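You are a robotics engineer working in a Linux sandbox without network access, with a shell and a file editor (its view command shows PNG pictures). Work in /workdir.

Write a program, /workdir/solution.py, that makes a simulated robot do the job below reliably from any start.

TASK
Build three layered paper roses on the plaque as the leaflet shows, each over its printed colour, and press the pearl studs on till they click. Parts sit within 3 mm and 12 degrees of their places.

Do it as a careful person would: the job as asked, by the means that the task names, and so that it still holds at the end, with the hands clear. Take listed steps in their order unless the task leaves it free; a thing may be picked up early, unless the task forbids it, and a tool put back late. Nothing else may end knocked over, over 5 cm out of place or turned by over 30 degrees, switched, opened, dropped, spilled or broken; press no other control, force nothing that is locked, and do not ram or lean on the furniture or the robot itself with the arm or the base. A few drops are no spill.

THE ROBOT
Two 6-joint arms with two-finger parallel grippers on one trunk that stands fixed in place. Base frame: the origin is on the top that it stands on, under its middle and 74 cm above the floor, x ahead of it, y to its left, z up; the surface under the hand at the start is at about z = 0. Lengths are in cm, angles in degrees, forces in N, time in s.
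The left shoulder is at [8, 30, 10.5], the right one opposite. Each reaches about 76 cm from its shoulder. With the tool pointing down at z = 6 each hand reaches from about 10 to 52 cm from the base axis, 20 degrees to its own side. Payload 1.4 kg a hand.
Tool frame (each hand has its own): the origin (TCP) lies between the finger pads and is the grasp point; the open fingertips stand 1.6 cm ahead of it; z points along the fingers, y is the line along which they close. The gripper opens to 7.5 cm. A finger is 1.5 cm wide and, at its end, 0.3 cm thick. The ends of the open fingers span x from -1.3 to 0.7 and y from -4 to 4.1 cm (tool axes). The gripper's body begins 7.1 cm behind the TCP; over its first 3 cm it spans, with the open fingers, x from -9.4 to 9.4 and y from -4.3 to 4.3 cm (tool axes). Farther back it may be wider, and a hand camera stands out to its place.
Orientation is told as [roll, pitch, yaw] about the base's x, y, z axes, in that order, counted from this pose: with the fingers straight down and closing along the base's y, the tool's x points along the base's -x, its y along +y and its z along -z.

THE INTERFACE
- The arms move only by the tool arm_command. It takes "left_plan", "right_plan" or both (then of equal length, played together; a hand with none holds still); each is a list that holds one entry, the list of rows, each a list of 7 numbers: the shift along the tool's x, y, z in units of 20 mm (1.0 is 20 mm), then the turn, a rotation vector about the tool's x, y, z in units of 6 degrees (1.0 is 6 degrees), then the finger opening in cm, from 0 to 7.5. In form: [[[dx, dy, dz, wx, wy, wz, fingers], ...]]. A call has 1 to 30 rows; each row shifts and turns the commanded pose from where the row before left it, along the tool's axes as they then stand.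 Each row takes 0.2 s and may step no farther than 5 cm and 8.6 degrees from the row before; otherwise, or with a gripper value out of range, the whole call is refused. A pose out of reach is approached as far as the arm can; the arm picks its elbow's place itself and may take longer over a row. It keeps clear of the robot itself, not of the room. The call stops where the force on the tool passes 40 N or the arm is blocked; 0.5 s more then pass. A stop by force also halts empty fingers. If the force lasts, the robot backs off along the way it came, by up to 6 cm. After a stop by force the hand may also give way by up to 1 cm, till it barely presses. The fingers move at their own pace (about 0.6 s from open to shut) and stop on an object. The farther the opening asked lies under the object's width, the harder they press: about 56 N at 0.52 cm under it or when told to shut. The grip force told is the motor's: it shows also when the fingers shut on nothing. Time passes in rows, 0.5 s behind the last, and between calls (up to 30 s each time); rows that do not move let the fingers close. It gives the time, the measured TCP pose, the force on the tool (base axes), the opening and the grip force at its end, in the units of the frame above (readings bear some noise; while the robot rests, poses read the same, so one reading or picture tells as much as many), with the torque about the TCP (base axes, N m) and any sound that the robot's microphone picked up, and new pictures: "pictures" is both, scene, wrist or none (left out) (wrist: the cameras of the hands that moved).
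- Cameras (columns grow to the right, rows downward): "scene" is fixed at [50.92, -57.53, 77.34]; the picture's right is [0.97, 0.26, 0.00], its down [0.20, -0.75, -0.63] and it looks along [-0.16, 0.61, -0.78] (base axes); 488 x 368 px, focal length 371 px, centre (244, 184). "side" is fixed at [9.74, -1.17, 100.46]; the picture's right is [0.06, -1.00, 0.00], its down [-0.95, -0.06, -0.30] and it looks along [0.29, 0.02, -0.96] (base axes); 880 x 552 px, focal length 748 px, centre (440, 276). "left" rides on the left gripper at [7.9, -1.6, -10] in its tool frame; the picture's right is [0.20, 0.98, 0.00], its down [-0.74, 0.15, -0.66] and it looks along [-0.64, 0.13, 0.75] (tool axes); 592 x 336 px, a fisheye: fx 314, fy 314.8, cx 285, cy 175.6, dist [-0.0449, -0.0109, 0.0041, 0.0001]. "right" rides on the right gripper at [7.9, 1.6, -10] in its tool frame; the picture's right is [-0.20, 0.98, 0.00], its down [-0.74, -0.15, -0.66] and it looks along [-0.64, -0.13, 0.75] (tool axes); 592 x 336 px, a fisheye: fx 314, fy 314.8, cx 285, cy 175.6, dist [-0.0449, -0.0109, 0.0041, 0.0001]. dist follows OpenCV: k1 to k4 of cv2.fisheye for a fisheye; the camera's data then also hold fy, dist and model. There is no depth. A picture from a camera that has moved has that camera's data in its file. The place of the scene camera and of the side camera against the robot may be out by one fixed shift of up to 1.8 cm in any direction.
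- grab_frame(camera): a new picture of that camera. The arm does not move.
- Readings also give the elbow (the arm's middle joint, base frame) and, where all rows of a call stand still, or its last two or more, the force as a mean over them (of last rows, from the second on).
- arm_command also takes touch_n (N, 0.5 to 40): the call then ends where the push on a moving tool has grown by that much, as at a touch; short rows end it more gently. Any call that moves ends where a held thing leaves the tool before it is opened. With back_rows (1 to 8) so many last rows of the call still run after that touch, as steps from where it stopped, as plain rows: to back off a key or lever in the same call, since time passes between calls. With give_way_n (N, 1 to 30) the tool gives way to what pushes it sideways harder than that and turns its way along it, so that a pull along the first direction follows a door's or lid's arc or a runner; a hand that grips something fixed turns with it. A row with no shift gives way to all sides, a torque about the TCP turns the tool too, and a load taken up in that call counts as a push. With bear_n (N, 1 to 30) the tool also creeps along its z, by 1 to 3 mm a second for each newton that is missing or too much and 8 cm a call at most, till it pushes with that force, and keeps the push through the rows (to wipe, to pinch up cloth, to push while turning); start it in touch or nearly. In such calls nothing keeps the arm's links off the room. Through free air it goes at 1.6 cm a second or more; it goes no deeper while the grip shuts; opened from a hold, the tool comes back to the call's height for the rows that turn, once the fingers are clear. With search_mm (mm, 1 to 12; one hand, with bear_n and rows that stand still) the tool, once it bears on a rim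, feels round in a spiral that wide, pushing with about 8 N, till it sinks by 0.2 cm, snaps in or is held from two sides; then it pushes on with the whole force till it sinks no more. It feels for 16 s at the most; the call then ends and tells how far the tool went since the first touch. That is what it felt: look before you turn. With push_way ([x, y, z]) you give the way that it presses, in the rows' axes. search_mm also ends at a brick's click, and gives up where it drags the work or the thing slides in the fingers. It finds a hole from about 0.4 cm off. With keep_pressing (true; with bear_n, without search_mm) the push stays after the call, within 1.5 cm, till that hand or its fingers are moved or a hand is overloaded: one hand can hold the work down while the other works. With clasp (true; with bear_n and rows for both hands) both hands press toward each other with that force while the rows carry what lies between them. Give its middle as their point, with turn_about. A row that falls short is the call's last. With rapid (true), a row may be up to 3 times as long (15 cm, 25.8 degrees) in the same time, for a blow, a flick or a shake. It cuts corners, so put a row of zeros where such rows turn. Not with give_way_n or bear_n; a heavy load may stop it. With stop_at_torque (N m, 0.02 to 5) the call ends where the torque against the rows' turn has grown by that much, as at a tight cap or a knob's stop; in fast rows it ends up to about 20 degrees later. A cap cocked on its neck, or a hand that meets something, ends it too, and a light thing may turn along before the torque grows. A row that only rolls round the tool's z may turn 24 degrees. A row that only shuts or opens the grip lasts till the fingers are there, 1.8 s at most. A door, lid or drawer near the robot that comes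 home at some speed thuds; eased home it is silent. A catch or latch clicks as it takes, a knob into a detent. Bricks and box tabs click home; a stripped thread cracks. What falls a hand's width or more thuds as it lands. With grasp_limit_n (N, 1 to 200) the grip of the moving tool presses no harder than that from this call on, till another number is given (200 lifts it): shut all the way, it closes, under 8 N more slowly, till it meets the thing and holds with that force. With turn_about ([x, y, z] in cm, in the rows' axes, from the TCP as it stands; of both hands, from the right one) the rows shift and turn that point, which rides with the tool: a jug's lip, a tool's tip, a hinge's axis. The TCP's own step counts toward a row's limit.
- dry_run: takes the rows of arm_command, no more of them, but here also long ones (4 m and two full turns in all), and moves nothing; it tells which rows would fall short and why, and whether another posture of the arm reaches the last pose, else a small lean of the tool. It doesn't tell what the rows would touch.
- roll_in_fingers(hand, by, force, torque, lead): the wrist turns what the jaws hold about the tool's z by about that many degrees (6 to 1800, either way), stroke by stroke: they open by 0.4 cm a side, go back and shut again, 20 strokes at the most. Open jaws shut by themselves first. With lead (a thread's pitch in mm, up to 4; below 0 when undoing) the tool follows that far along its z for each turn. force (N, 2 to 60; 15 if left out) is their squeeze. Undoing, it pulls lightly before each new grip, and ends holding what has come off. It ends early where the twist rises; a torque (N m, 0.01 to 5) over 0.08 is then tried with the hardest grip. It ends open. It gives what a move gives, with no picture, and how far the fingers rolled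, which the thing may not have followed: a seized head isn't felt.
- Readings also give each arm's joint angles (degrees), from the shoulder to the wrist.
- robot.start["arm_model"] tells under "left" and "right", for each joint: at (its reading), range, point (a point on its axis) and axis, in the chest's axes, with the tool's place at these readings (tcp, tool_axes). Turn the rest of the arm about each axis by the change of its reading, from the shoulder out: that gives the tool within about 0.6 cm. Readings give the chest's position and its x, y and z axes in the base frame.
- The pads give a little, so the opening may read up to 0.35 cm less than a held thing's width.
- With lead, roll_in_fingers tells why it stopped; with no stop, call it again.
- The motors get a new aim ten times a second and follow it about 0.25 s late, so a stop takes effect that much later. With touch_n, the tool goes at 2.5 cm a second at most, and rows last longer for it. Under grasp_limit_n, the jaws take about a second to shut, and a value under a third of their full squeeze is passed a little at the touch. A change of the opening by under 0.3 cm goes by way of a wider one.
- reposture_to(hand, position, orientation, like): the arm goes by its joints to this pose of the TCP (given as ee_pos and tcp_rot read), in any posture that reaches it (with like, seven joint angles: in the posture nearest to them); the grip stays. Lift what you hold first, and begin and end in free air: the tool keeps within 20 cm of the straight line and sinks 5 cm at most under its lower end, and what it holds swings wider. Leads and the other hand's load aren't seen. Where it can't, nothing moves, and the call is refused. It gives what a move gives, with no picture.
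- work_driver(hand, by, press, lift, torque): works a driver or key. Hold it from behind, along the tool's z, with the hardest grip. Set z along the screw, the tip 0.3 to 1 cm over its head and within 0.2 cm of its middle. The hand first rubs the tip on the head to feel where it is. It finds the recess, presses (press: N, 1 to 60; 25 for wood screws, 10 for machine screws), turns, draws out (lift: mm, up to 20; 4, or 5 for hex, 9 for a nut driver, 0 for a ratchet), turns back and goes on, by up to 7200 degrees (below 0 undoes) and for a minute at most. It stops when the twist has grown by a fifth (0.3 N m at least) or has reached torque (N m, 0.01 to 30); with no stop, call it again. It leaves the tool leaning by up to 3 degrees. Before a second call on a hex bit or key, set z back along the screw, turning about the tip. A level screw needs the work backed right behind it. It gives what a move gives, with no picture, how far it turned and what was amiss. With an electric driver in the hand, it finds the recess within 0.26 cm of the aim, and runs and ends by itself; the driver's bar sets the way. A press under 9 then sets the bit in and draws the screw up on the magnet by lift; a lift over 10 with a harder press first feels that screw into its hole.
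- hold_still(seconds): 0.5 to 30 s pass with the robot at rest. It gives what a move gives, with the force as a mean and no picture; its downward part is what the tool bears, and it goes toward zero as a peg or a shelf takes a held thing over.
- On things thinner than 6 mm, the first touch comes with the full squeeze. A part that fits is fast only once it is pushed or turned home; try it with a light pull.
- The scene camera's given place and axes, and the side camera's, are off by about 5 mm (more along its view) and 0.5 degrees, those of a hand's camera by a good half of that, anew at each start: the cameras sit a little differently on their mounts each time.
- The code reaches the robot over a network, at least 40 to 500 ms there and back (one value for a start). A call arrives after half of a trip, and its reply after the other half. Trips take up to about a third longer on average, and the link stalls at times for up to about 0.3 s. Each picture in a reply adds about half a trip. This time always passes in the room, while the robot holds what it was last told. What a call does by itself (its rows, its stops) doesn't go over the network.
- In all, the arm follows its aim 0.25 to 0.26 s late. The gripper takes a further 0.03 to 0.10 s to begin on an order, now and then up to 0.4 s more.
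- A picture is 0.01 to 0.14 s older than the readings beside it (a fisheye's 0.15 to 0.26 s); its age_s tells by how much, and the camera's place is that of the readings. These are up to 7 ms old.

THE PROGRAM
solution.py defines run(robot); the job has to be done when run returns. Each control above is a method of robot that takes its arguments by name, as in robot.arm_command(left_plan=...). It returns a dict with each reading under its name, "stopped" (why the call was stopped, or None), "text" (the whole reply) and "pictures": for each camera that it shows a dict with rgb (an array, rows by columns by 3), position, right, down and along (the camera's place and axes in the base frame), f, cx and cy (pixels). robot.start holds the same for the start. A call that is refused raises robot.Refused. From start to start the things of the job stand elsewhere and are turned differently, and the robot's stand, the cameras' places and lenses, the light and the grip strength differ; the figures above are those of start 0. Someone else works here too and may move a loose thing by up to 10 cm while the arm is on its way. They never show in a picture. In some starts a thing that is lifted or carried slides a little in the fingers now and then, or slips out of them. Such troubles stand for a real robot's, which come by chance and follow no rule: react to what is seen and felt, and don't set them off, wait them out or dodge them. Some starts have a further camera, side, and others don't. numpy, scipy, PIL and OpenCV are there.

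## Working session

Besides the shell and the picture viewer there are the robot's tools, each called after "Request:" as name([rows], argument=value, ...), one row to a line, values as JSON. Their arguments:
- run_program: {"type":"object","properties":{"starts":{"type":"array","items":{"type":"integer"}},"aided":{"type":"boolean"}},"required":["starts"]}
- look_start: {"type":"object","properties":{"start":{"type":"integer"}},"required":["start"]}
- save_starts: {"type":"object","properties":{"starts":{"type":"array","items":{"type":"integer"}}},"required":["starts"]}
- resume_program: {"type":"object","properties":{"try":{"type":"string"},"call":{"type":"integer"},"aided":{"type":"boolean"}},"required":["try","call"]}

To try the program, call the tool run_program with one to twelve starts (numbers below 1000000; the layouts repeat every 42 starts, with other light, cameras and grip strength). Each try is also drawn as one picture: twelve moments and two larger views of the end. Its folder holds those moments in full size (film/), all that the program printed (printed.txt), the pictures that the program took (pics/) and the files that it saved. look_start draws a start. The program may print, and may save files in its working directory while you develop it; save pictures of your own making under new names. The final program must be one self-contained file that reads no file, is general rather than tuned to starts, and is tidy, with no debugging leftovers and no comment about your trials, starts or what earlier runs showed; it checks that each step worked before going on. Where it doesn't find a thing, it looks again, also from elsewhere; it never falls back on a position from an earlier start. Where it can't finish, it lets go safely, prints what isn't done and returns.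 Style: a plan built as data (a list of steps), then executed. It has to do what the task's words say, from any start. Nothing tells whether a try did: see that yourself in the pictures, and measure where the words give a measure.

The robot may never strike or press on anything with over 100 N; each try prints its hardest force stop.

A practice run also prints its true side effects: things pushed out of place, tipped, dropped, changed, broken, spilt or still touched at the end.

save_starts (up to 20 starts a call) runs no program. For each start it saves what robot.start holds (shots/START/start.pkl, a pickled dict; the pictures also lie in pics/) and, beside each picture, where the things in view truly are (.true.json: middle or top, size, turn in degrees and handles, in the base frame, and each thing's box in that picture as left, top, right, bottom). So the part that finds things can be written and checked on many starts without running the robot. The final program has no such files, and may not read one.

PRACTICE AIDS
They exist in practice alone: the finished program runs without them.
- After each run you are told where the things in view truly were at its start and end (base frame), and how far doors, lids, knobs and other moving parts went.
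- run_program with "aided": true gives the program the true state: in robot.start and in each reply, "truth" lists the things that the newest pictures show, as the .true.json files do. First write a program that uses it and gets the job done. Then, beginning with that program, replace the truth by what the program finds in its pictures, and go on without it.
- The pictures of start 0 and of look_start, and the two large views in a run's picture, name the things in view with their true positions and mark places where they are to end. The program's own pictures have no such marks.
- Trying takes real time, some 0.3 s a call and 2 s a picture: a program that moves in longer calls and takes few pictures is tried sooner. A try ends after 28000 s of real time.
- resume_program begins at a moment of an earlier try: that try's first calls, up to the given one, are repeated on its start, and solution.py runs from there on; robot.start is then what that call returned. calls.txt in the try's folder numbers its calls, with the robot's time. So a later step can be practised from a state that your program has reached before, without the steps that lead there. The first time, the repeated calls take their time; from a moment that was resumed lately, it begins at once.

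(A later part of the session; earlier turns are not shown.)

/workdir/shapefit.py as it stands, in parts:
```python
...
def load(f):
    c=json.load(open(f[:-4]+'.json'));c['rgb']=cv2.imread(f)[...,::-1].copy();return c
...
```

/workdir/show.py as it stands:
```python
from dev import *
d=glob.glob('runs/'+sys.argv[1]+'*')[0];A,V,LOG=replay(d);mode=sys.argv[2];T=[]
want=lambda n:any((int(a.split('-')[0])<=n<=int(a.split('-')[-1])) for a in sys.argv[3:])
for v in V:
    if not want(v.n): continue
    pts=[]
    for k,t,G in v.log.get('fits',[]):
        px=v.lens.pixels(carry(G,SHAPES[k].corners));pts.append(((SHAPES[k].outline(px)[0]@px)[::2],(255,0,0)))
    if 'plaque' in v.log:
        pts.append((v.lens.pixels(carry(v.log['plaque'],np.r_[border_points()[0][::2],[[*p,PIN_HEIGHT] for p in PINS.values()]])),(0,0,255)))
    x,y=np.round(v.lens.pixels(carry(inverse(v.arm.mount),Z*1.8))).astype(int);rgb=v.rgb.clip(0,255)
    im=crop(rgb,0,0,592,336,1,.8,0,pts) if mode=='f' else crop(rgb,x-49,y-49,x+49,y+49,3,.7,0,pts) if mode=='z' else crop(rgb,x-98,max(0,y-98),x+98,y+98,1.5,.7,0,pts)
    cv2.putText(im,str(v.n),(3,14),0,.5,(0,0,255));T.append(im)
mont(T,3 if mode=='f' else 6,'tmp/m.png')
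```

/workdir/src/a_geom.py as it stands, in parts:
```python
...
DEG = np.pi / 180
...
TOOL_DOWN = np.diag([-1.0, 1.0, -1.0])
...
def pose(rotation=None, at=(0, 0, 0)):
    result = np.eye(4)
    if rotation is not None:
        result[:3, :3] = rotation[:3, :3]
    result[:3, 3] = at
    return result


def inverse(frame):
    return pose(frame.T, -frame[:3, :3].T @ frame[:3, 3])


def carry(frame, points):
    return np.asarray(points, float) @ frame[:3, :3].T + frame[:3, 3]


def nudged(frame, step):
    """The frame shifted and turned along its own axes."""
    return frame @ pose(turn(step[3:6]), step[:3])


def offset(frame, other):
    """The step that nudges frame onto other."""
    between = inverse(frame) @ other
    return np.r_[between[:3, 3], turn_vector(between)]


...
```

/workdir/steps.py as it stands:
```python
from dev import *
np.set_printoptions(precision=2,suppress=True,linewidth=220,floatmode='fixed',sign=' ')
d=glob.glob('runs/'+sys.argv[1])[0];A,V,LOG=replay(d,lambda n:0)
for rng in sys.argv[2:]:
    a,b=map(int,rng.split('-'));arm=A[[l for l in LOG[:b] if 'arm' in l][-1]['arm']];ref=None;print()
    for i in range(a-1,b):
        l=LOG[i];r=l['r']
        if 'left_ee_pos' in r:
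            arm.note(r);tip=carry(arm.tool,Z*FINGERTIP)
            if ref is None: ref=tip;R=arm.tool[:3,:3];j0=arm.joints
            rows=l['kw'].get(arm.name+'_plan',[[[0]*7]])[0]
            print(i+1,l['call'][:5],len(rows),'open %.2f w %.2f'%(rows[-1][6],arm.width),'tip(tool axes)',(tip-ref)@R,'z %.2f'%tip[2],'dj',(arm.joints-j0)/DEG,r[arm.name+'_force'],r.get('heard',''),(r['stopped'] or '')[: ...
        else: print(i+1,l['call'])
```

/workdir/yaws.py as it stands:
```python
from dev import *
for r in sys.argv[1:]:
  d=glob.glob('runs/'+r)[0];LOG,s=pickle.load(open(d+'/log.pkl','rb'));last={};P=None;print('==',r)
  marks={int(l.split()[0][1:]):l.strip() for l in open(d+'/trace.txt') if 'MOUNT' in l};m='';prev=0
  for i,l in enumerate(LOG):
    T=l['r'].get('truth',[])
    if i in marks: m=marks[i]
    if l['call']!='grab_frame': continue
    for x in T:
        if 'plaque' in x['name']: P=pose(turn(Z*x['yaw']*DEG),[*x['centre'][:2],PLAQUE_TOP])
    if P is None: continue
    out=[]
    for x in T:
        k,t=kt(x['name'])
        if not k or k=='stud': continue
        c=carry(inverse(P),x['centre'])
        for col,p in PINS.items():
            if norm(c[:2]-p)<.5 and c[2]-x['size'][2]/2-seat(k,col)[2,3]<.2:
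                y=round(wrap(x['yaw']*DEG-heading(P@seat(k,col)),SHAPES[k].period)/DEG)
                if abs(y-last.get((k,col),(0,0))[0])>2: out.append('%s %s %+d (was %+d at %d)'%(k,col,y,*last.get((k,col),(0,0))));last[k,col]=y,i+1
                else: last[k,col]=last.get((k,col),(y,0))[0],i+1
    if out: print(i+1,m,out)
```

```bash
cd /workdir && f=runs/023_start3/trace.txt; for n in $(grep -n "slipped" $f | cut -d: -f1); do sed -n "$((n-12)),$((n+6))p" $f | grep -v dry_run | cut -c1-210; echo; done; grep -n "MOUNT leaf purple" -A32 $f | grep -v dry_run | cut -c1-170
```

```text
#499     held [ 0.04  0.00  2.46] lean 2 z 3.61 0.46 4.27
#499       tip [-0.03 -0.01  0.32] sd [ 0.01  0.01  0.03] true [ 0.02  0.07 -0.25] [-3.0, -1.3, 0.8]
#502     held [ 0.04  0.00  2.46] lean 3 z 3.34 0.39 4.27
#502       tip [ 0.01  0.02  0.59] sd [ 0.01  0.01  0.02] true [ 0.02  0.07 -0.55] [-4.1, -1.7, 1.0]
#507     rim 0.97 0
#507   =>  None (array([ 0.02,  0.07, -0.00]), 0, 0)
#507 MOUNT small pink
#508   choose right cost 0.2 tilt 0 spin 13 direct 1 3.1 [ 28.82 -33.63   0.40] lean 0
#512   choose right cost 0.2 tilt 0 spin 15 direct 1 3.1 [ 28.75 -33.84   0.39] lean 1
#520     held [ 0.00 -0.02  2.28] lean 1 z 0.36 1.0 3.04
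#522     held [ 0.00 -0.02  2.28] lean 2 z 6.44 0.94 3.04
#524       arm_command ['stopped in row 13 (right hand): the held thing left the tool; the commanded pose is now the measured one']
#525   !! move it slipped out of the fingers
#525   search small pink [39.27 -9.48  0.00]
#532   choose right cost 0.6 tilt 0 spin -35 direct 1 3.1 [ 39.34 -13.40   1.60] lean 0
#535   search small pink [ 39.34 -13.40   1.60]
#539   choose right cost 1.8 tilt 0 spin -46 direct 1 3.1 [ 39.22 -13.66   1.60] lean 0
#542   search small pink [ 39.22 -13.66   1.60]
#546   choose right cost 1.9 tilt 0 spin -46 direct 1 3.1 [ 39.22 -13.64   1.60] lean 0

#1288   choose right cost 19.8 tilt 32 spin -70 direct 0 3.1 [ 39.19 -13.64   1.60] lean 0
#1291   search small pink [ 39.19 -13.64   1.60]
#1295   choose right cost 20.4 tilt 32 spin -70 direct 0 3.1 [ 39.17 -13.67   1.60] lean 0
#1298   !! mount it didn't get on its pin
#1298 MOUNT small yellow
#1299   choose right cost 1.6 tilt 0 spin -61 direct 1 3.1 [ 48.37 -25.25   0.40] lean 0
#1303   choose right cost 2.1 tilt -10 spin -39 direct 1 3.1 [ 48.58 -25.02   0.38] lean 1
#1314     held [ 0.44  0.02  2.49] lean 2 z 0.37 0.96 3.08
#1316     held [ 0.44  0.02  2.49] lean 1 z 5.79 0.95 3.08
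#1319     held [ 0.44  0.03  2.47] lean 2 z 6.67 0.95 3.04
#1319       tip [-1.61 -1.85 -2.70] sd [ 0.05  0.03  0.05] true [-0.59  2.45  2.70] [-7.1, -5.3, -4.8]
#1320       arm_command ['stopped in row 8 (right hand): the held thing left the tool; the commanded pose is now the measured one']
#1321   !! move it slipped out of the fingers
#1325   search small yellow [38.02 -4.51  0.00]
#1382       arm_command ["left hand out of reach, approached as far as the arm can: row 1 (row 1: the arm can't take that pose from this posture; short by 3.5 cm and 4.0 degrees)"]
#1383   !! travel the left arm has no way there
#1383   search small yellow [38.02 -4.51  0.00]
#1610   !! search it isn't to be found
#1610 MOUNT small purple

#1320       arm_command ['stopped in row 8 (right hand): the held thing left the tool; the commanded pose is now the measured one']
#1321   !! move it slipped out of the fingers
#1325   search small yellow [38.02 -4.51  0.00]
#1382       arm_command ["left hand out of reach, approached as far as the arm can: row 1 (row 1: the arm can't take that pose from this posture; short by 3.5 cm and 4.0 degrees)"]
#1383   !! travel the left arm has no way there
#1383   search small yellow [38.02 -4.51  0.00]
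#1610   !! search it isn't to be found
#1610 MOUNT small purple
#1613   choose right cost 0.3 tilt 0 spin 63 direct 1 3.1 [48.72 -7.36  0.00] lean 0
#1617   choose right cost 0.3 tilt 0 spin 56 direct 1 3.1 [48.81 -7.83 -0.03] lean 1
#1627     held [-0.36 -0.03  1.61] lean 1 z -0.01 0.93 3.06
#1628       arm_command ['stopped in row 7 (right hand): the held thing left the tool; the commanded pose is now the measured one']
#1629   !! move it slipped out of the fingers
#1632   search small purple [48.10 -8.32  0.00]
#1874   !! search it isn't to be found
#1874 MOUNT stud pink
#1874   !! mount the part below it is missing
#1874 MOUNT stud yellow
#1874   !! mount the part below it is missing

38:#138 MOUNT leaf purple
39-#139   choose left cost 4.1 tilt 10 spin -113 direct 0 1.5 [ 58.34  30.87   0.00] lean 0
40-#143   choose left cost 6.2 tilt -20 spin 56 direct 0 1.5 [58.47 31.00 -0.12] lean 0
41-#148   choose left cost 5.8 tilt -20 spin 56 direct 0 1.5 [ 58.48  31.27   0.06] lean 1
42-#157     held [ 0.16  0.01  1.78] lean 0 z -0.02 0.83 1.41
43-#159     held [ 0.13 -0.01  1.76] lean 4 z 5.30 1.0 1.43
44-#165     held [ 0.13 -0.01  1.76] lean 3 z 8.24 0.91 1.43
45-#172   set down [ 24.00   0.00   0.00]
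46-#175   choose right cost 0.2 tilt 0 spin 55 direct 1 1.5 [ 24.00   0.00   0.00] lean 0
47-#179   choose right cost 0.2 tilt 0 spin 54 direct 1 1.5 [24.01 -0.19 -0.04] lean 0
48-#190     held [-0.18 -0.02  1.69] lean 1 z -0.14 0.99 1.43
49-#192     held [-0.18 -0.02  1.69] lean 0 z 6.53 0.96 1.43
50-#195     held [-0.11 -0.02  1.74] lean 1 z 6.85 0.89 1.41
51-#195       tip [-2.55 -1.46 -2.91] sd [ 0.01  0.01  0.02] true [-2.91  0.24  2.95] [-3.9, -3.3, -1.6]
52-#197   over [32 27 82 70 -1  7]
53-#198     held [-0.11 -0.02  1.74] lean 1 z 5.34 0.87 1.41
54-#198       tip [-0.09  0.07 -1.33] sd [ 0.01  0.01  0.02] true [ 0.00  0.14  1.45] [0.8, 0.6, -0.3]
55-#203     held [-0.11 -0.02  1.74] lean 1 z 4.77 0.85 1.39
56-#203       tip [-0.18 -0.06 -0.83] sd [ 0.01  0.01  0.02] true [-0.13  0.11  0.95] [-1.1, -0.7, 1.3]
57-#210     held [-0.11 -0.02  1.74] lean 3 z 3.60 0.93 1.39
58-#210       tip [ 0.00  0.01  0.32] sd [ 0.01  0.01  0.02] true [ 0.09  0.08 -0.25] [-2.9, -2.7, 1.1]
59-#214     held [-0.11 -0.02  1.74] lean 4 z 3.20 0.98 1.39
60-#214       tip [-0.00 -0.06  0.86] sd [ 0.01  0.01  0.02] true [ 0.03  0.00 -0.75] [4.9, 2.1, -1.6]
61-#221     rim 0.97 34
62-#221   =>  None (array([-0.05,  0.05, -0.00]), 0, 36)
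63-#221 MOUNT large pink
64-#224   choose left cost 0.2 tilt 0 spin -52 direct 1 5.6 [ 32.50  14.35   0.40] lean 0
65-#228   choose left cost 0.2 tilt 0 spin -54 direct 1 5.6 [ 32.48  14.44   0.37] lean 1
66-#237     held [ 0.15  0.05  2.42] lean 1 z 0.33 0.97 5.54
67-#239     held [ 0.15  0.05  2.42] lean 1 z 6.35 0.97 5.54
68-#242     held [ 0.15  0.05  2.42] lean 4 z 6.24 0.97 5.54
69-#242       tip [-2.20  1.70 -2.26] sd [ 0.01  0.01  0.02] true [ 2.55  0.73  2.30] [-10.0, 7.7, -4.4]
70-#245   over [-40  45  53  83  -3   4]
```

```bash
cd /workdir && cat dy.py | head -20; python3 steps.py 023_start3 210-221 1618-1630 1316-1321| cut -c1-200; python3 dy.py 023_start3 "small purple" 1618 1620 1622 1624 1625 1626 1628 1630 1700; python3 dy.py 023_start3 "small pink" 522 524 530 540;  python3 dy.py 023_start3 "small yellow" 1319 1320 1330; rm -f tmp/m.png; python3 show.py 023_start3 f 531 535 1319 1329 1620-1627 1635-1640
```

```text
from dev import *
d=glob.glob('runs/'+sys.argv[1])[0];LOG,s=pickle.load(open(d+'/log.pkl','rb'))
col=sys.argv[2]
for n in sys.argv[3:]:
    print(n,[(x['name'][:3],x['centre'],x['yaw'],x['tilt']) for x in LOG[int(n)-1]['r']['truth'] if col in x['name']])

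210 grab_frame
211 arm_c 3 open 0.00 w 1.39 tip(tool axes) [ 0.00  0.00  0.00] z 3.18 dj [ 0.00  0.00  0.00  0.00  0.00  0.00] [-4.5, -2.5, 1.1]  
212 arm_c 3 open 0.00 w 1.39 tip(tool axes) [ 0.07  0.07 -0.15] z 3.34 dj [-0.01 -0.18 -0.07  0.27  0.20  0.01] [5.5, 2.8, -0.6]  
213 arm_c 3 open 0.00 w 1.39 tip(tool axes) [ 0.08  0.09 -0.16] z 3.36 dj [ 0.03 -0.22 -0.05  0.30  0.19  0.07] [4.9, 2.1, -1.6]  
214 grab_frame
215 arm_c 3 open 0.00 w 1.39 tip(tool axes) [ 0.08  0.11 -0.19] z 3.39 dj [ 0.05 -0.24 -0.09  0.35  0.20  0.05] [3.9, 1.3, -2.0]  
216 arm_c 3 open 0.00 w 1.39 tip(tool axes) [ 0.03  0.07 -0.57] z 3.76 dj [-0.01 -0.82 -0.20  0.44  0.17  0.02] [4.7, 2.7, -1.4]  
217 arm_c 3 open 0.00 w 1.39 tip(tool axes) [ 0.01 -0.01 -0.50] z 3.68 dj [-0.14 -0.83 -0.02  0.17  0.18  0.04] [1.4, 1.3, 0.1]  
218 arm_c 4 open 1.99 w 2.01 tip(tool axes) [ 0.04 -0.02 -0.48] z 3.67 dj [-0.15 -0.81 -0.02  0.24  0.17  0.06] [-1.7, -0.7, -0.6]  
219 arm_c 4 open 1.99 w 2.01 tip(tool axes) [ 0.11  0.04 -1.57] z 4.75 dj [-0.12 -2.51 -0.22  0.83  0.13  0.03] [3.0, 2.2, -2.1]  
220 arm_c 5 open 1.99 w 2.01 tip(tool axes) [ 0.45  0.08 -4.10] z 7.31 dj [-0.29 -2.89 -5.37  6.78  0.18  0.09] [-0.7, -0.1, -3.1]  
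221 grab_frame

1618 arm_c 5 open 4.60 w 4.56 tip(tool axes) [ 0.00  0.00  0.00] z 2.16 dj [ 0.00  0.00  0.00  0.00  0.00  0.00] [-2.2, -1.9, -0.6]  
1619 grab_frame
1620 arm_c 4 open 4.60 w 4.56 tip(tool axes) [-0.57 -0.82  0.43] z 1.72 dj [-0.02  0.26  0.32 -2.58  0.09  0.03] [-0.7, 0.9, 1.2]  
1621 arm_c 4 open 4.60 w 4.56 tip(tool axes) [ 0.18  0.40  2.11] z 0.05 dj [-0.07  0.93  3.24 -2.15  0.41  0.01] [0.6, 0.7, 2.0]  
1622 arm_c 4 open 4.60 w 4.56 tip(tool axes) [-0.17 -0.08  2.00] z 0.16 dj [-0.16  0.59  3.39 -3.50  0.70  0.03] [2.5, 1.9, -1.5]  
1623 arm_c 3 open 4.60 w 4.56 tip(tool axes) [-0.45 -0.38  1.59] z 0.57 dj [-0.18  0.61  2.29 -3.44  0.97  0.05] [-2.4, -0.9, -2.4]  
1624 arm_c 3 open 4.60 w 4.56 tip(tool axes) [-0.48 -0.41  1.54] z 0.62 dj [-0.18  0.56  2.26 -3.50  0.99  0.04] [9.0, 5.5, 0.4]  
1625 arm_c 3 open 4.60 w 4.56 tip(tool axes) [-0.16  0.02  2.08] z 0.07 dj [-0.13  0.82  3.18 -3.20  0.79 -0.00] [7.8, 6.5, 2.2]  
1626 arm_c 8 open 0.00 w 3.06 tip(tool axes) [-0.15 -0.05  2.16] z 0.00 dj [-0.14  0.65  3.67 -3.69  0.67  0.01] [11.1, 7.7, 2.9]  
1627 grab_frame
1628 arm_c 7 open 0.00 w 1.94 tip(tool axes) [ 0.14  0.22 -3.73] z 5.89 dj [ 0.02 -5.16  0.95  0.98 -0.07 -0.31] [-0.4, -0.1, -0.2]  stopped in row 7 (right hand): the held thing left the tool;
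1629 repos 1 open 0.00 w 0.49 tip(tool axes) [ 0.16  0.19 -3.72] z 5.88 dj [-0.02 -5.09  0.84  1.02 -0.08 -0.37] [0.0, -0.1, 0.4]  
1630 arm_c 4 open 0.00 w 0.00 tip(tool axes) [ 0.24  0.33 -3.78] z 5.94 dj [ 0.02 -5.24  1.00  1.29 -0.12 -0.30] [4.5, 2.9, -1.3]  

1316 grab_frame
1317 dry_run
1318 arm_c 14 open 0.00 w 3.04 tip(tool axes) [ 0.00  0.00  0.00] z 7.59 dj [ 0.00  0.00  0.00  0.00  0.00  0.00] [-7.1, -5.3, -4.8]  
1319 grab_frame
1320 arm_c 8 open 0.00 w 2.28 tip(tool axes) [ 2.95  0.05  1.25] z 5.95 dj [ -1.16  -8.38  17.33  -9.77  -1.69 -10.99] [-2.0, -1.0, -1.3]  stopped in row 8 (right hand): the held thing left the tool;
1321 repos 1 open 0.00 w 0.54 tip(tool axes) [ 2.93  0.10  1.23] z 5.97 dj [ -1.09  -8.38  17.28  -9.72  -1.68 -10.96] [0.2, -0.6, -0.2]  
1618 [('sma', [49.1, -8.2, 0.6], 33.0, 0)]
1620 [('sma', [49.1, -8.2, 0.6], 33.0, 0)]
1622 [('sma', [49.1, -8.2, 0.6], 33.0, 0)]
1624 [('sma', [49.1, -8.2, 0.6], 33.0, 0)]
1625 [('sma', [49.1, -8.2, 0.6], 33.0, 0)]
1626 [('sma', [48.7, -8.2, 0.6], 34.0, 0)]
1628 [('sma', [45.7, -7.2, 0.6], 151.0, 180)]
1630 [('sma', [45.7, -7.2, 0.6], 151.0, 180)]
1700 [('sma', [45.7, -7.2, 0.6], 151.0, 180)]
522 [('sma', [29.3, -34.1, 7.1], -82.0, 1)]
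524 [('sma', [39.6, -13.9, 2.5], -176.0, 44)]
530 [('sma', [39.6, -13.9, 2.5], -176.0, 44)]
540 [('sma', [39.6, -13.9, 2.5], -176.0, 44)]
1319 [('sma', [40.2, -3.1, 7.4], 29.0, 2)]
1320 [('sma', [37.9, -5.8, 4.3], 50.0, 28)]
1330 [('sma', [37.9, -5.8, 4.3], 50.0, 26)]Traceback (most recent call last):
  File "/workdir/show.py", line 14, in <module>
    mont(T,3 if mode=='f' else 6,'tmp/m.png')
    ~~~~^^^^^^^^^^^^^^^^^^^^^^^^^^^^^^^^^^^^^
  File "/workdir/mont.py", line 4, in mont
    h=max(i.shape[0] for i in ims);w=max(i.shape[1] for i in ims)
ValueError: max() iterable argument is empty
```

View /workdir/tmp/m.png

```text
The path /workdir/tmp/m.png does not exist. Please provide a valid path.
```

```bash
cd /workdir && grep -c "slipped\|left the tool" runs/0{1[5-9],2}*/trace.txt | grep -v ":0"; grep -h "left the tool" -B3 runs/0{1[5-9],20}*/trace.txt | cut -c1-150 | head -40; grep "MOUNT small" -A8 runs/020_start3/trace.txt | grep -v dry_run | cut -c1-150; grep -n "^GRIPS" -A2 src_v020/h_grasp.py; sed -i "s#glob.glob('runs/'+sys.argv\[1\]+'\*')\[0\]#glob.glob('runs/'+sys.argv[1])[0]#" show.py; python3 show.py 023_start3 f 522 531 1319 1329 1619-1627 1635-1640
```

```text
runs/020_start20/trace.txt:6
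runs/020_start36/trace.txt:3
runs/023_start1/trace.txt:2
runs/023_start3/trace.txt:6
#474     held [ 0.32 -0.01  2.22] lean 0 z 6.14 0.96 3.04
#474   !! track_plaque the plaque isn't where it was
#477   refound [30.55 -9.41] -90
#479       arm_command ['stopped in row 12 (right hand): the held thing left the tool; the commanded pose is now the measured one']
#480   !! move the right arm stopped: stopped in row 12 (right hand): the held thing left the tool; the commanded pose is now the measured one
--
#681       tip [-0.11  0.19 -0.89] sd [ 0.04  0.01  0.02] true [ 0.30 -0.10  1.20] [-2.2, 2.7, -2.9]
#689     held [-0.29 -0.02  1.91] lean 3 z 5.06 0.44 2.94
#689       tip [-0.10  0.06 -0.98] sd [ 0.04  0.01  0.02] true [ 0.22 -0.04  1.30] [2.0, -2.3, 0.1]
#693       arm_command ['stopped in row 4 (left hand): the held thing left the tool; the commanded pose is now the measured one']
#694   !! move the left arm stopped: stopped in row 4 (left hand): the held thing left the tool; the commanded pose is now the measured one
--
#382       tip [-0.02 -0.05 -0.13] sd [ 0.01  0.01  0.01] true [ 0.10  0.12  0.35] [-3.9, -2.8, 1.0]
#383       arm_command ['stops so far: 2, the hardest at 40 N']
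#384       arm_command ['stops so far: 2, the hardest at 40 N']
#385       arm_command ['stops so far: 2, the hardest at 40 N', 'stopped in row 3 (right hand): the held thing left the tool; the commanded pose is no
#386       reposture_to ['stops so far: 2, the hardest at 40 N']
#386   !! move the right arm stopped: stopped in row 3 (right hand): the held thing left the tool; the commanded pose is now the measured one
#522 MOUNT small pink
#523   choose right cost 0.3 tilt 0 spin -8 direct 1 [ 28.73 -33.63   0.40] lean 0
#527   choose right cost 0.5 tilt 0 spin -16 direct 1 [ 28.66 -33.66   0.40] lean 1
#533     held [ 0.03  0.01  2.38] lean 1 z 0.24 0.99 3.04
#535     held [ 0.03  0.01  2.38] lean 2 z 6.44 0.99 3.04
#538     held [ 0.03  0.01  2.38] lean 1 z 6.32 0.94 3.04
#538       tip [ 2.18 -1.29 -2.35] sd [ 0.03  0.03  0.07] true [-2.34 -1.16  2.30] [-5.5, -8.6, -3.1]
#542   over [55 40 62 76 -4 87]
#543     held [ 0.03  0.01  2.38] lean 0 z 4.53 0.37 3.04
--
#561 MOUNT small yellow
#562   choose right cost 1.9 tilt -10 spin -7 direct 1 [ 48.45 -25.14   0.40] lean 0
#566   choose right cost 2.0 tilt -10 spin -5 direct 1 [ 48.63 -24.99   0.40] lean 1
#574     held [ 0.38 -0.00  2.30] lean 2 z 0.35 0.99 3.08
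#576     held [ 0.38 -0.00  2.30] lean 2 z 6.65 0.9 3.08
#579     held [ 0.38 -0.00  2.30] lean 0 z 6.39 0.92 3.08
#579       tip [-1.99 -0.80 -2.44] sd [ 0.05  0.02  0.03] true [ 0.54  2.17  2.40] [-9.0, -6.7, -3.4]
#582   over [ 37  32  74  64  -4 -21]
#583     held [ 0.38 -0.00  2.30] lean 0 z 4.51 0.48 3.08
--
#596 MOUNT small purple
#597   choose right cost 0.6 tilt 0 spin 72 direct 1 [48.78 -7.75  0.03] lean 0
#601   choose right cost 0.7 tilt 0 spin 73 direct 1 [48.74 -7.86 -0.01] lean 1
#612     held [-0.12 -0.09  2.35] lean 3 z -0.06 0.86 3.04
#614     held [-0.12 -0.09  2.35] lean 8 z 6.44 0.83 3.04
#617     held [-0.12 -0.09  2.35] lean 0 z 6.12 0.92 3.04
#617       tip [-2.40 -0.71 -2.02] sd [ 0.01  0.02  0.03] true [ 0.69  2.37  2.10] [8.3, 5.2, 2.0]
#620   over [ 28  23  88  64   2 -11]
#621     held [-0.12 -0.09  2.35] lean 1 z 4.60 0.53 3.04
8:GRIPS = {"leaf": Grip(0.25, 0.15, 1.5, 2.9, 10, 180 * DEG), "large": Grip(1.55, 0.65, 5.6, 7.2, 4, 18 * DEG),
9-         "medium": Grip(1.45, 0.65, 4.3, 5.9, 4, 18 * DEG), "small": Grip(1.2, 0.44, 3.1, 4.6, 4, 18 * DEG),
10-         "stud": Grip(0.85, 0.25, 1.4, 2.9, 25, 20 * DEG)}
```

View /workdir/tmp/m.png

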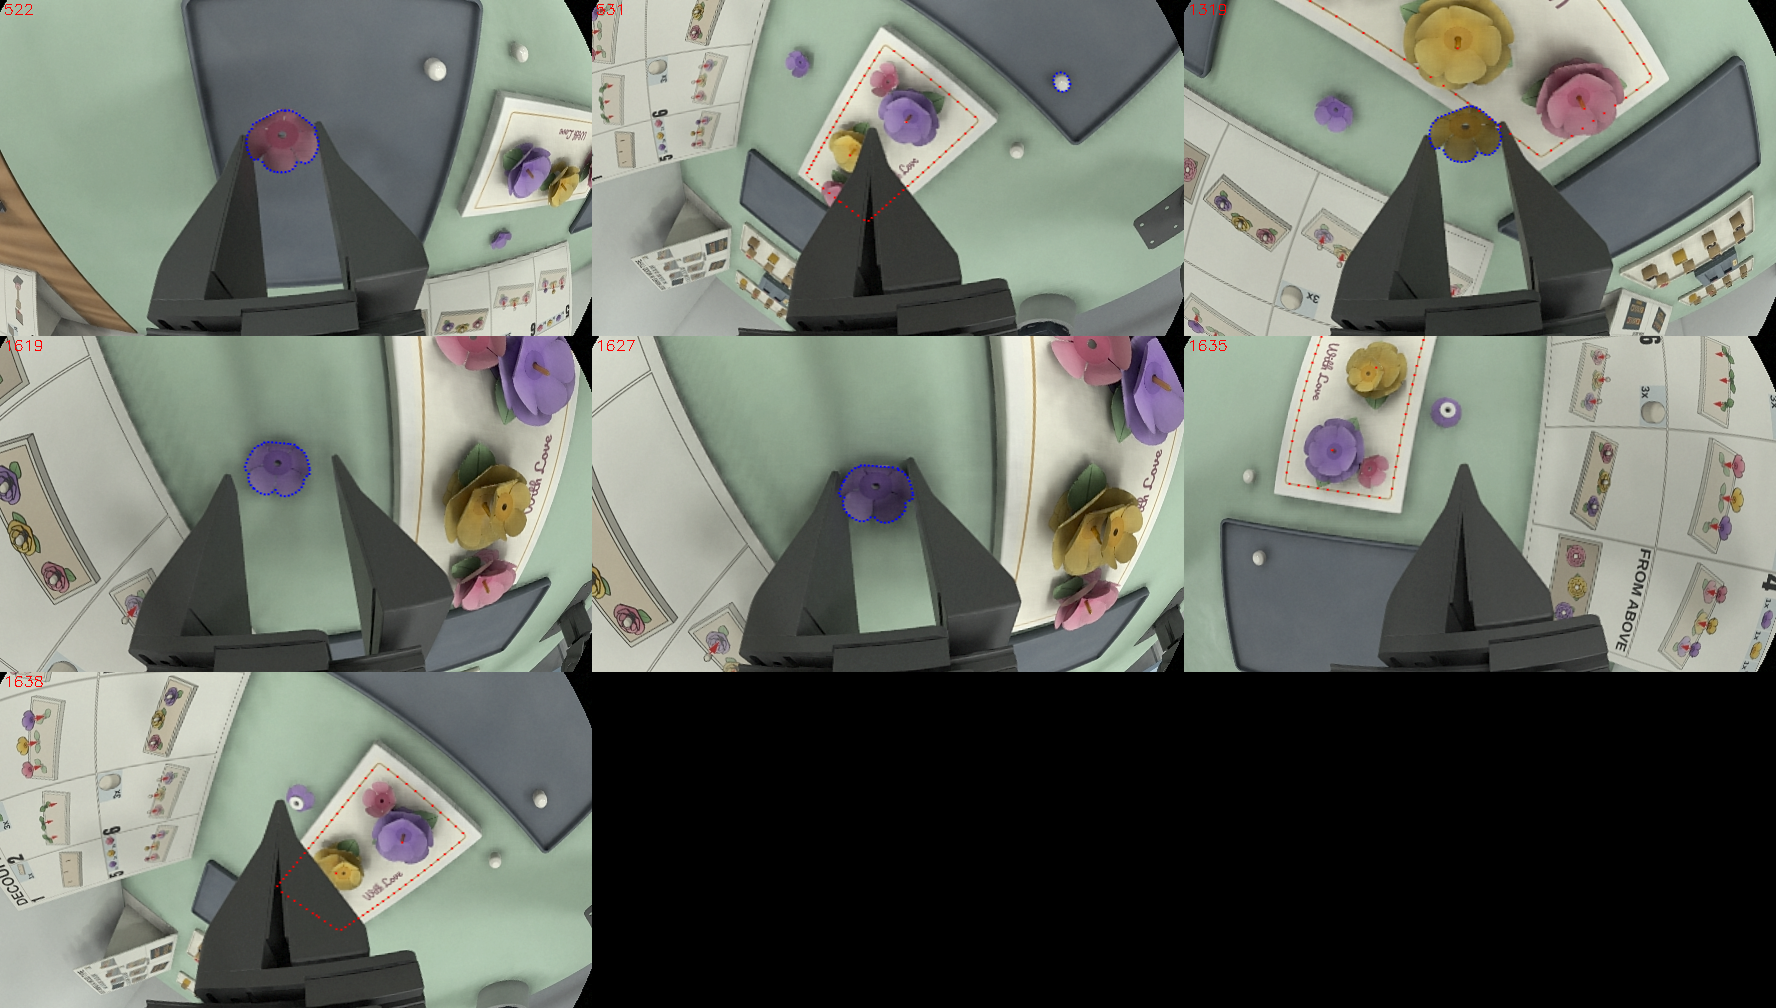

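```bash
cd /workdir && python3 - <<'E'
import pickle
for d,rs in (('023_start3',[(517,526),(1311,1322),(1624,1630),(480,503)]),('020_start3',[(531,556),(610,630)]),('020_start20',[(468,481)])):
    LOG,s=pickle.load(open(f'runs/{d}/log.pkl','rb'))
    for a,b in rs:
        print(d,' '.join('%d:t%.0f w%.2f f%.1f%s'%(i+1,r['clock'],r['right_grip_width'],r['right_gripper_force'],' '+str(r['heard']) if 'heard' in r else '') for i in range(a,b) for r in [LOG[i]['r']] if 'right_grip_width' in r))
LOG,s=pickle.load(open(f'runs/023_start3/log.pkl','rb'))
print(LOG[523]['r']['text'][:400]); print(LOG[523]['r']['truth'][:3])
E
cat slides.py; python3 slides.py '023*' | tail -30
```

```text
023_start3 518:t704 w4.56 f0.1 519:t708 w3.04 f4.9 521:t710 w3.04 f4.9 524:t714 w1.97 f0.0 525:t715 w0.53 f0.1
023_start3 1312:t1708 w4.57 f0.0 1313:t1712 w3.08 f5.9 1315:t1714 w3.08 f5.7 1318:t1718 w3.04 f4.5 1320:t1721 w2.28 f0.1 1321:t1722 w0.54 f0.1 1322:t1723 w1.53 f0.0
023_start3 1625:t2277 w4.56 f0.0 1626:t2281 w3.06 f6.7 1628:t2284 w1.94 f0.1 1629:t2285 w0.49 f0.1 1630:t2286 w0.00 f23.1
023_start3 481:t663 w4.27 f6.8 483:t665 w4.27 f7.1 486:t669 w4.27 f7.3 488:t671 w4.27 f7.4 489:t672 w4.27 f7.1 491:t674 w4.27 f6.4 492:t675 w4.27 f7.2 493:t676 w4.27 f7.0 495:t678 w4.27 f7.3 496:t679 w4.27 f7.5 497:t681 w4.27 f7.2 498:t682 w4.27 f6.7 500:t684 w4.27 f7.0 501:t685 w4.27 f7.6 503:t686 w4.27 f7.0
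020_start3 532:t707 w3.04 f6.7 534:t709 w3.04 f5.9 537:t715 w3.04 f7.0 539:t717 w3.04 f6.5 540:t718 w3.04 f6.0 541:t720 w3.04 f6.6 542:t721 w3.04 f6.0 544:t722 w3.04 f6.1 545:t724 w3.04 f6.2 546:t725 w3.04 f6.4 548:t727 w3.04 f6.1 549:t728 w3.04 f6.4 550:t729 w3.04 f5.9 551:t730 w3.04 f6.6 552:t732 w3.04 f5.8 554:t733 w3.04 f5.8 555:t734 w3.04 f5.4
020_start3 611:t801 w3.04 f7.0 613:t804 w3.04 f6.7 616:t808 w3.04 f6.5 618:t810 w3.04 f6.6 619:t811 w3.04 f7.1 620:t812 w3.04 f6.9 622:t814 w3.04 f6.8 623:t815 w3.04 f6.9 624:t816 w3.04 f6.5 625:t817 w3.04 f7.0 626:t819 w3.04 f7.1 628:t820 w3.04 f6.7 629:t822 w3.04 f6.6 630:t823 w3.04 f6.6
020_start20 470:t714 w3.04 f5.0 473:t719 w3.04 f3.8 476:t724 w3.04 f4.7 479:t729 w2.18 f0.1 480:t730 w0.33 f0.1
clock: 713.8
left_ee_pos: [16.45, 54.09, 23.71]
left_tcp_rot: [2.1, -15.9, 64.4]
left_force: [1.1, 0.2, -0.5]
left_wrist_torque: [0.02, 0.01, 0.0]
left_grip_width: 6.34
left_gripper_force: 0.1
left_joint angles: [-65.2, -1.7, 0.0, 79.3, 86.4, 91.9, -0.8]
left_elbow: [6.49, 31.09, 36.89]
right_ee_pos: [39.92, -9.31, 8.99]
right_tcp_rot: [1.4, 0.2, -24.8]
right_force: [8.7, 3.6, 1.2]
right_wrist_tor
[{'name': 'rose plaque', 'centre': [36.7, -4.9, 2.0], 'size': [25.0, 13.0, 4.1], 'yaw': -92.0, 'tilt': 0, 'foot_top_z': [0.0, 4.1]}, {'name': 'paper leaf pair', 'centre': [36.5, 2.9, 2.0], 'size': [7.2, 2.3, 0.8], 'yaw': -37.0, 'tilt': 0, 'foot_top_z': [1.6, 2.4]}, {'name': 'large pink petal layer', 'centre': [36.5, 2.9, 2.9], 'size': [5.6, 5.6, 1.7], 'yaw': 161.0, 'tilt': 0, 'foot_top_z': [2.1, 3.7]}]
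import re,sys,glob
for r in sys.argv[1:]:
 for d in sorted(glob.glob('runs/'+r)):
  last=None;out=[]
  for l in open(d+'/trace.txt'):
    if 'MOUNT' in l: m=''.join(w[:2] for w in l.split()[2:])
    if 'choose' in l: last=None
    if ' held [' in l:
        h=[float(x) for x in l.split('[')[1].split(']')[0].split()]
        if last and max(abs(a-b) for a,b in zip(h,last))>.1: out.append('%s%s(%.2f %.2f %.2f)'%(m,l.split()[0],*[a-b for a,b in zip(h,last)]))
        last=h
  print(d[5:],' '.join(out))
023_start1 
023_start12 stpi#810(0.05 -0.01 -0.13) stpi#822(-0.05 0.01 0.12) stpi#828(0.06 0.00 -0.14) stye#860(-0.04 0.11 -0.07) stpu#925(-0.02 -0.01 0.10) stpu#933(0.10 0.03 -0.25)
023_start19 lepi#78(0.00 0.02 -0.10) lepi#81(-0.01 0.01 0.17)
023_start20 leye#151(0.02 -0.05 -0.20) leye#158(-0.18 0.02 0.16) leye#188(-0.01 0.01 -0.16) leye#192(0.03 -0.05 -0.17) leye#196(0.00 -0.04 -0.12) leye#201(-0.04 0.01 -0.18) leye#205(0.05 0.04 0.59) laye#385(-0.14 -0.03 -0.24)
023_start3 
023_start36 lepi#77(-0.04 0.04 0.11)
```

```bash
cd /workdir && cat e12.py | head -30; grep -o "grasp_limit_n=[0-9a-zA-Z]*" e*.py | sort | uniq -c; python3 - <<'E'
import pickle
LOG,s=pickle.load(open(f'runs/023_start3/log.pkl','rb'))
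import numpy as np
print(np.round(LOG[523]['kw']['right_plan'][0],4).tolist())
E
sed -n 520,526p runs/023_start3/calls.txt | cut -c1-200
```

```text
def six(F): return np.r_[F[:3,3],turn_vector(F)/DEG]
def restore(robot,d,n):
    L,s=_pk.load(open('/workdir/runs/'+d+'/log.pkl','rb'))
    class Rb: start=s
    A={k:Arm(Rb,k) for k in ('left','right')}
    for l in L[:n]:
        if 'frame' in l: a=A[l['arm']];a.mount,a.balance,a.error=l['mount'],l['balance'],l['error'] if len(l['error'])>20 else np.r_[l['error'][6:9],np.zeros(9),l['error'][:6],np.zeros(5)]
        if 'plaque' in l: P=l['frame']@l['plaque']
        if 'left_ee_pos' in l['r']:
            for a in A.values():
                a.note(l['r']);a.robot=robot
                if a.name+'_plan' in l['kw']: a.opening=l['kw'][a.name+'_plan'][0][-1][6]
    return A,P
def run(robot):
    A,P=restore(robot,'014_start21',343);a=A['right'];a.take_stock();col='pink';seat=pose(at=[*PINS[col],0]);bare=['purple']
    H=pose(TOOL_DOWN,[.3+OFF,.04,1.72]);pt=H[:3,3]
    def track(P):
        v=a.look();f=find_plaque(v,[P],bare,loose([.5,.5,.2],.006,.02),(16,8,4,2));v.log['plaque']=f[0]
        G,I,q=fit_part(v,'stud','pearl',inverse(a.mount)@H,loose([.3,.05,.03],.01,.001),(8,4,2));v.log['fits']=[('stud','pearl',G)]
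        P=v.frame@f[0];print('look',six(inverse(P@seat)@a.tool@H)[:3],(a.mount@G)[:3,3],[(x['foot_top_z'],x['tilt']) for x in v.log['r']['truth'] if 'stud' in x['name'] and x['centre'][2]>2]);return P
    st=lambda s:print(s,carry(inverse(P@seat)@a.tool,pt),a.reply['right_force'],(a.aim-a.joints)/DEG,len(LOG))
    P=track(P);a.creep(pt,carry(P@seat,Z*2.8),UPRIGHT_BY_SHOULDER,.1);st('up')
    for i in range(3):
        P=track(P);tip=carry(P@seat,Z*PIN_HEIGHT);way=a.jacobian(pt)[:3,1];now=carry(a.tool,pt);goal=tip+way*(now-tip)[2]/way[2]
        if norm(goal-now)<.05: break
        a.creep(pt,goal,SIDEWAYS_BY_WRIST,.03);st('side')
    a.creep(pt,carry(P@seat,Z*2.1),UPRIGHT_BY_SHOULDER,.1,3);st('down');P=track(P)
    for o in OPTS:
        try: a.command([],rest=8,**o)
        except Trouble as e: print(e)
      1 e11.py:grasp_limit_n=force
[[-0.6973, 0.588, 0.0691, -0.1067, 0.1216, 0.4518, 0.0], [-0.6513, 0.6698, 0.101, -0.09, 0.1342, 0.4528, 0.0], [-0.7706, 0.9445, -0.1475, -0.0287, -0.0374, 0.5328, 0.0], [-0.6626, 1.0627, -0.1125, -0.0344, -0.032, 0.5326, 0.0], [-0.5364, 1.1656, -0.0778, -0.0392, -0.0259, 0.5325, 0.0], [-0.3943, 1.2504, -0.0433, -0.0431, -0.0191, 0.5324, 0.0], [-0.2391, 1.3145, -0.0091, -0.0459, -0.0117, 0.5323, 0.0], [-0.0739, 1.3562, 0.0246, -0.0476, -0.004, 0.5322, 0.0], [0.098, 1.3737, 0.0579, -0.0482, 0.0039, 0.5321, 0.0], [0.273, 1.3662, 0.0907, -0.0476, 0.0118, 0.5321, 0.0], [0.4472, 1.3332, 0.1228, -0.0459, 0.0196, 0.532, 0.0], [0.6168, 1.2749, 0.1544, -0.043, 0.0272, 0.532, 0.0], [0.7782, 1.192, 0.1852, -0.039, 0.0343, 0.532, 0.0], [0.9276, 1.0857, 0.2152, -0.034, 0.0408, 0.532, 0.0], [1.0616, 0.958, 0.2444, -0.028, 0.0467, 0.532, 0.0], [0.0, 0.0, 0.0, 0.0, 0.0, 0.0, 0.0], [0.0, 0.0, 0.0, 0.0, 0.0, 0.0, 0.0]]
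520 707.9 s grab_frame
521 710.0 s arm_command
522 710.2 s grab_frame
523 710.6 s dry_run
524 713.8 s arm_command
525 714.7 s reposture_to
526 715.1 s dry_run
```

```bash
cd /workdir && cat > e30.py <<'E'
def run(robot):
    import pickle
    L,s=pickle.load(open('/workdir/runs/023_start3/log.pkl','rb'))
    rows=L[523]['kw']['right_plan'][0];U=np.repeat([2,6*DEG],3)
    back=[[*(offset(nudged(np.eye(4),np.array(r[:6])*U),np.eye(4))/U).tolist(),0.0] for r in rows[14::-1]]+rows[15:]
    def go(p,**k):
        r=robot.arm_command(right_plan=[p],**k);x=[x for x in r['truth'] if 'small pink' in x['name']]
        T=pose(Rotation.from_euler('xyz',r['right_tcp_rot'],degrees=True).as_matrix()@TOOL_DOWN,r['right_ee_pos'])
        print(r['clock'],r['right_grip_width'],r['right_gripper_force'],[(np.round(carry(inverse(T),t['centre']),1).tolist(),t['tilt']) for t in x],(r['stopped'] or '')[:20]);return r['stopped']
    if PRE: go([[0.]*7]*PRE,**OPT)
    for i in range(8):
        if go(rows,**OPT) or go(back): break
E
(cat src/a_geom.py e30.py; echo 'PRE=0;OPT={}') > solution.py
```

```text
(no output)
```

Request:
resume_program(try="023_start3", call=523, aided=true)

```text
start 3: the program ran to its end; ended at 714 s after 1 calls; force stops 0; side effects: none; picture: runs/024_start3/film.png
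truly, at the start (base frame, cm): rose plaque middle [36.7, -4.9, 2.0], turned -92.0 degrees; paper leaf pair middle [19.5, 31.1, 0.4], turned -55.0 degrees; large pink petal layer middle [33.1, 14.1, 1.2], turned 107.0 degrees; medium pink petal layer middle [35.7, -45.4, 0.8], turned -153.0 degrees; small pink petal layer middle [29.1, -34.0, 1.0], turned -82.0 degrees; paper leaf pair middle [59.2, 30.3, 0.4], turned -125.0 degrees; large yellow petal layer middle [39.3, 27.7, 1.2], turned 100.0 degrees; medium yellow petal layer middle [21.9, -41.1, 0.9], turned -115.0 degrees; small yellow petal layer middle [49.0, -25.4, 1.0], turned -70.0 degrees; paper leaf pair middle [50.3, 15.8, 0.8], turned 62.0 degrees; large purple petal layer middle [15.6, 2.6, 0.8], turned 86.0 degrees; medium purple petal layer middle [19.2, -8.4, 0.8], turned -167.0 degrees; small purple petal layer middle [49.1, -8.2, 0.6], turned 33.0 degrees; pearl stud middle [65.0, -31.3, 0.7], turned 97.0 degrees; pearl stud middle [26.3, -15.9, 0.7], turned 179.0 degrees; pearl stud middle [28.3, -23.9, 1.1], turned -27.0 degrees
truly, at the end (base frame, cm): rose plaque middle [36.7, -4.9, 2.0], turned -92.0 degrees; paper leaf pair middle [36.5, 2.9, 2.0], turned -37.0 degrees; large pink petal layer middle [36.5, 2.9, 2.9], turned 161.0 degrees; medium pink petal layer middle [36.5, 2.8, 3.3], turned -164.0 degrees; small pink petal layer middle [45.6, -12.5, 0.6], turned 142.0 degrees; paper leaf pair middle [36.1, -12.7, 2.0], turned 69.0 degrees; large yellow petal layer middle [38.5, -5.0, 2.9], turned 161.0 degrees; medium yellow petal layer middle [38.5, -5.0, 3.3], turned -19.0 degrees; small yellow petal layer middle [49.0, -25.4, 1.0], turned -70.0 degrees; paper leaf pair middle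 [38.5, -4.9, 2.0], turned -82.0 degrees; large purple petal layer middle [36.1, -12.7, 2.9], turned 17.0 degrees; medium purple petal layer middle [36.1, -12.7, 3.3], turned -164.0 degrees; small purple petal layer middle [49.1, -8.2, 0.6], turned 33.0 degrees; pearl stud middle [65.0, -31.3, 0.7], turned 97.0 degrees; pearl stud middle [26.3, -15.9, 0.7], turned 179.0 degrees; pearl stud middle [28.3, -23.9, 1.1], turned -27.0 degrees
714.3 1.97 0.0 [([-6.6, -0.7, 8.3], 0)] stopped in row 13 (r
```

```bash
cd /workdir && (cat src/a_geom.py e30.py; echo 'PRE=8;OPT=dict(grasp_limit_n=12)') > solution.py
```

```text
(no output)
```

Request:
resume_program(try="023_start3", call=523, aided=true)

```text
start 3: the program ran to its end; ended at 717 s after 2 calls; force stops 0; side effects: none; picture: runs/025_start3/film.png
truly, at the start (base frame, cm): rose plaque middle [36.7, -4.9, 2.0], turned -92.0 degrees; paper leaf pair middle [19.5, 31.1, 0.4], turned -55.0 degrees; large pink petal layer middle [33.1, 14.1, 1.2], turned 107.0 degrees; medium pink petal layer middle [35.7, -45.4, 0.8], turned -153.0 degrees; small pink petal layer middle [29.1, -34.0, 1.0], turned -82.0 degrees; paper leaf pair middle [59.2, 30.3, 0.4], turned -125.0 degrees; large yellow petal layer middle [39.3, 27.7, 1.2], turned 100.0 degrees; medium yellow petal layer middle [21.9, -41.1, 0.9], turned -115.0 degrees; small yellow petal layer middle [49.0, -25.4, 1.0], turned -70.0 degrees; paper leaf pair middle [50.3, 15.8, 0.8], turned 62.0 degrees; large purple petal layer middle [15.6, 2.6, 0.8], turned 86.0 degrees; medium purple petal layer middle [19.2, -8.4, 0.8], turned -167.0 degrees; small purple petal layer middle [49.1, -8.2, 0.6], turned 33.0 degrees; pearl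 stud middle [65.0, -31.3, 0.7], turned 97.0 degrees; pearl stud middle [26.3, -15.9, 0.7], turned 179.0 degrees; pearl stud middle [28.3, -23.9, 1.1], turned -27.0 degrees
truly, at the end (base frame, cm): rose plaque middle [36.7, -4.9, 2.0], turned -92.0 degrees; paper leaf pair middle [36.5, 2.9, 2.0], turned -37.0 degrees; large pink petal layer middle [36.5, 2.9, 2.9], turned 161.0 degrees; medium pink petal layer middle [36.5, 2.8, 3.3], turned -164.0 degrees; small pink petal layer middle [37.6, -19.0, 0.6], turned -56.0 degrees; paper leaf pair middle [36.1, -12.7, 2.0], turned 69.0 degrees; large yellow petal layer middle [38.5, -5.0, 2.9], turned 161.0 degrees; medium yellow petal layer middle [38.5, -5.0, 3.3], turned -19.0 degrees; small yellow petal layer middle [49.0, -25.4, 1.0], turned -70.0 degrees; paper leaf pair middle [38.5, -4.9, 2.0], turned -82.0 degrees; large purple petal layer middle [36.1, -12.7, 2.9], turned 18.0 degrees; medium purple petal layer middle [36.0, -12.7, 3.3], turned -162.0 degrees; small purple petal layer middle [49.1, -8.2, 0.6], turned 33.0 degrees; pearl stud middle [65.0, -31.3, 0.7], turned 97.0 degrees; pearl stud middle [26.3, -15.9, 0.7], turned 179.0 degrees; pearl stud middle [28.3, -23.9, 1.1], turned -27.0 degrees
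713.4 3.03 10.6 [([-0.2, 0.4, 1.8], 1)] 
716.6 1.94 0.0 [([-2.0, -10.0, 8.5], 180)] stopped in row 13 (r
```

```bash
cd /workdir && grep "MOUNT leaf purple" -A400 runs/023_start1/trace.txt | grep -v dry_run | cut -c1-150 | head -34; echo; grep "MOUNT small pink" -A400 runs/023_start36/trace.txt | grep -v dry_run | cut -c1-150 | head -14; python3 dy.py 023_start3 "leaf" 214 217 218 219 220 | cut -c1-160; python3 yaws.py 023_start1 023_start12 | cut -c1-250
```

```text
#137 MOUNT leaf purple
#152   choose left cost 25.0 tilt 32 spin 25 direct 0 4.5 [ 15.26  30.90   0.00] lean 0
#154       arm_command ["stopped in row 17 (left hand): the arm was blocked (arm near the robot's body); the commanded pose is now the measured one"]
#155   !! move the left arm stopped in row 17 (left hand): the arm was blocked (arm near the robot's body); the commanded pose is now the measured one
#174   choose left cost 25.0 tilt 32 spin 25 direct 0 4.5 [ 15.26  30.90   0.00] lean 0
#176       arm_command ["left hand out of reach, approached as far as the arm can: row 3 (row 3: the arm would meet the robot's body; short by 0.4 cm 
#177   !! travel the left arm has no way there
#197   choose left cost 26.2 tilt 32 spin 19 direct 0 5.9 [ 15.26  30.90   0.00] lean 0
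#225   choose left cost 27.0 tilt 32 spin 21 direct 0 5.9 [ 15.17  31.14   0.02] lean 1
#246   choose left cost 25.8 tilt 32 spin 19 direct 0 5.9 [ 15.24  31.09   0.03] lean 1
#257   !! pick_up the fingers missed it
#259       arm_command ['stopped in row 5 (left hand): the held thing left the tool; the commanded pose is now the measured one']
#260   !! move it slipped out of the fingers
#280   choose left cost 24.6 tilt 22 spin 32 direct 0 4.5 [ 15.24  31.09   0.03] lean 1
#282       arm_command ["stopped in row 3 (left hand): the arm was blocked (arm near the robot's body); the commanded pose is now the measured one"]
#282   !! move the left arm stopped in row 3 (left hand): the arm was blocked (arm near the robot's body); the commanded pose is now the measured one
#303   choose left cost 25.8 tilt 32 spin 19 direct 0 5.9 [ 15.24  31.09   0.03] lean 1
#306   search leaf green [ 12.73  31.32   0.02]
#312   search leaf green [ 12.78  31.13   0.00]
#315   search leaf green [ 12.46  31.10   0.00]
#318   search leaf green [ 12.41  31.14   0.00]
#321   search leaf green [ 12.43  31.16   0.00]
#324   search leaf green [ 12.45  31.16   0.00]
#327   search leaf green [12.44 31.17 -0.00]
#330   search leaf green [ 12.71  31.20   0.00]
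#333   search leaf green [12.91 31.22 -0.00]
#336   search leaf green [ 12.99  31.08   0.00]
#339   search leaf green [ 12.99  31.11   0.00]
#342   search leaf green [12.47 31.09 -0.00]
#345   search leaf green [ 12.42  31.14   0.00]
#348   search leaf green [ 12.46  31.13   0.00]
#351   search leaf green [ 12.42  31.10   0.00]
#354   search leaf green [ 12.44  31.16   0.00]
#357   search leaf green [ 12.43  31.12   0.00]

#602 MOUNT small pink
#624   search small pink [ 13.92 -25.56   0.00]
#646   choose left cost 8.3 tilt -36 spin -48 direct 0 3.1 [ 13.55 -25.26   0.00] lean 0
#659   choose right cost 6.7 tilt 32 spin -13 direct 0 3.1 [ 13.60 -25.27  -0.05] lean 1
#683   search small pink [ 13.49 -25.39   0.01]
#702   choose left cost 8.5 tilt -36 spin -42 direct 0 3.1 [ 13.51 -25.25   0.00] lean 0
#717   choose right cost 6.7 tilt 32 spin -12 direct 0 3.1 [ 13.54 -25.44  -0.16] lean 2
#740   search small pink [ 13.47 -25.38   0.02]
#762   choose left cost 8.3 tilt -36 spin -48 direct 0 3.1 [ 13.56 -25.28   0.00] lean 0
#779   choose right cost 6.6 tilt 32 spin -13 direct 0 3.1 [ 13.58 -25.27  -0.06] lean 2
#801   search small pink [ 13.49 -25.40   0.01]
#823   choose left cost 8.3 tilt -36 spin -48 direct 0 3.1 [ 13.54 -25.28   0.00] lean 0
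#851   search small pink [ 13.57 -25.27  -0.07]
#873   choose left cost 8.3 tilt -36 spin -48 direct 0 3.1 [ 13.52 -25.30   0.00] lean 0
214 [('pap', [36.5, 2.9, 2.0], -37.0, 0), ('pap', [36.0, -12.7, 3.7], 33.0, 5), ('pap', [38.5, -4.9, 2.0], -82.0, 0)]
217 [('pap', [36.5, 2.9, 2.0], -37.0, 0), ('pap', [36.1, -12.7, 4.1], 33.0, 4), ('pap', [38.5, -4.9, 2.0], -82.0, 0)]
218 [('pap', [36.5, 2.9, 2.0], -37.0, 0), ('pap', [36.1, -12.7, 2.0], 69.0, 0), ('pap', [38.5, -4.9, 2.0], -82.0, 0)]
219 [('pap', [36.5, 2.9, 2.0], -37.0, 0), ('pap', [36.1, -12.7, 2.0], 69.0, 0), ('pap', [38.5, -4.9, 2.0], -82.0, 0)]
220 [('pap', [36.5, 2.9, 2.0], -37.0, 0), ('pap', [36.1, -12.7, 2.0], 69.0, 0), ('pap', [38.5, -4.9, 2.0], -82.0, 0)]
== 023_start1
96 #56 MOUNT leaf pink ['leaf pink -8 (was +0 at 0)']
== 023_start12
835 #772 MOUNT stud pink ['small pink -5 (was +0 at 830)']
```

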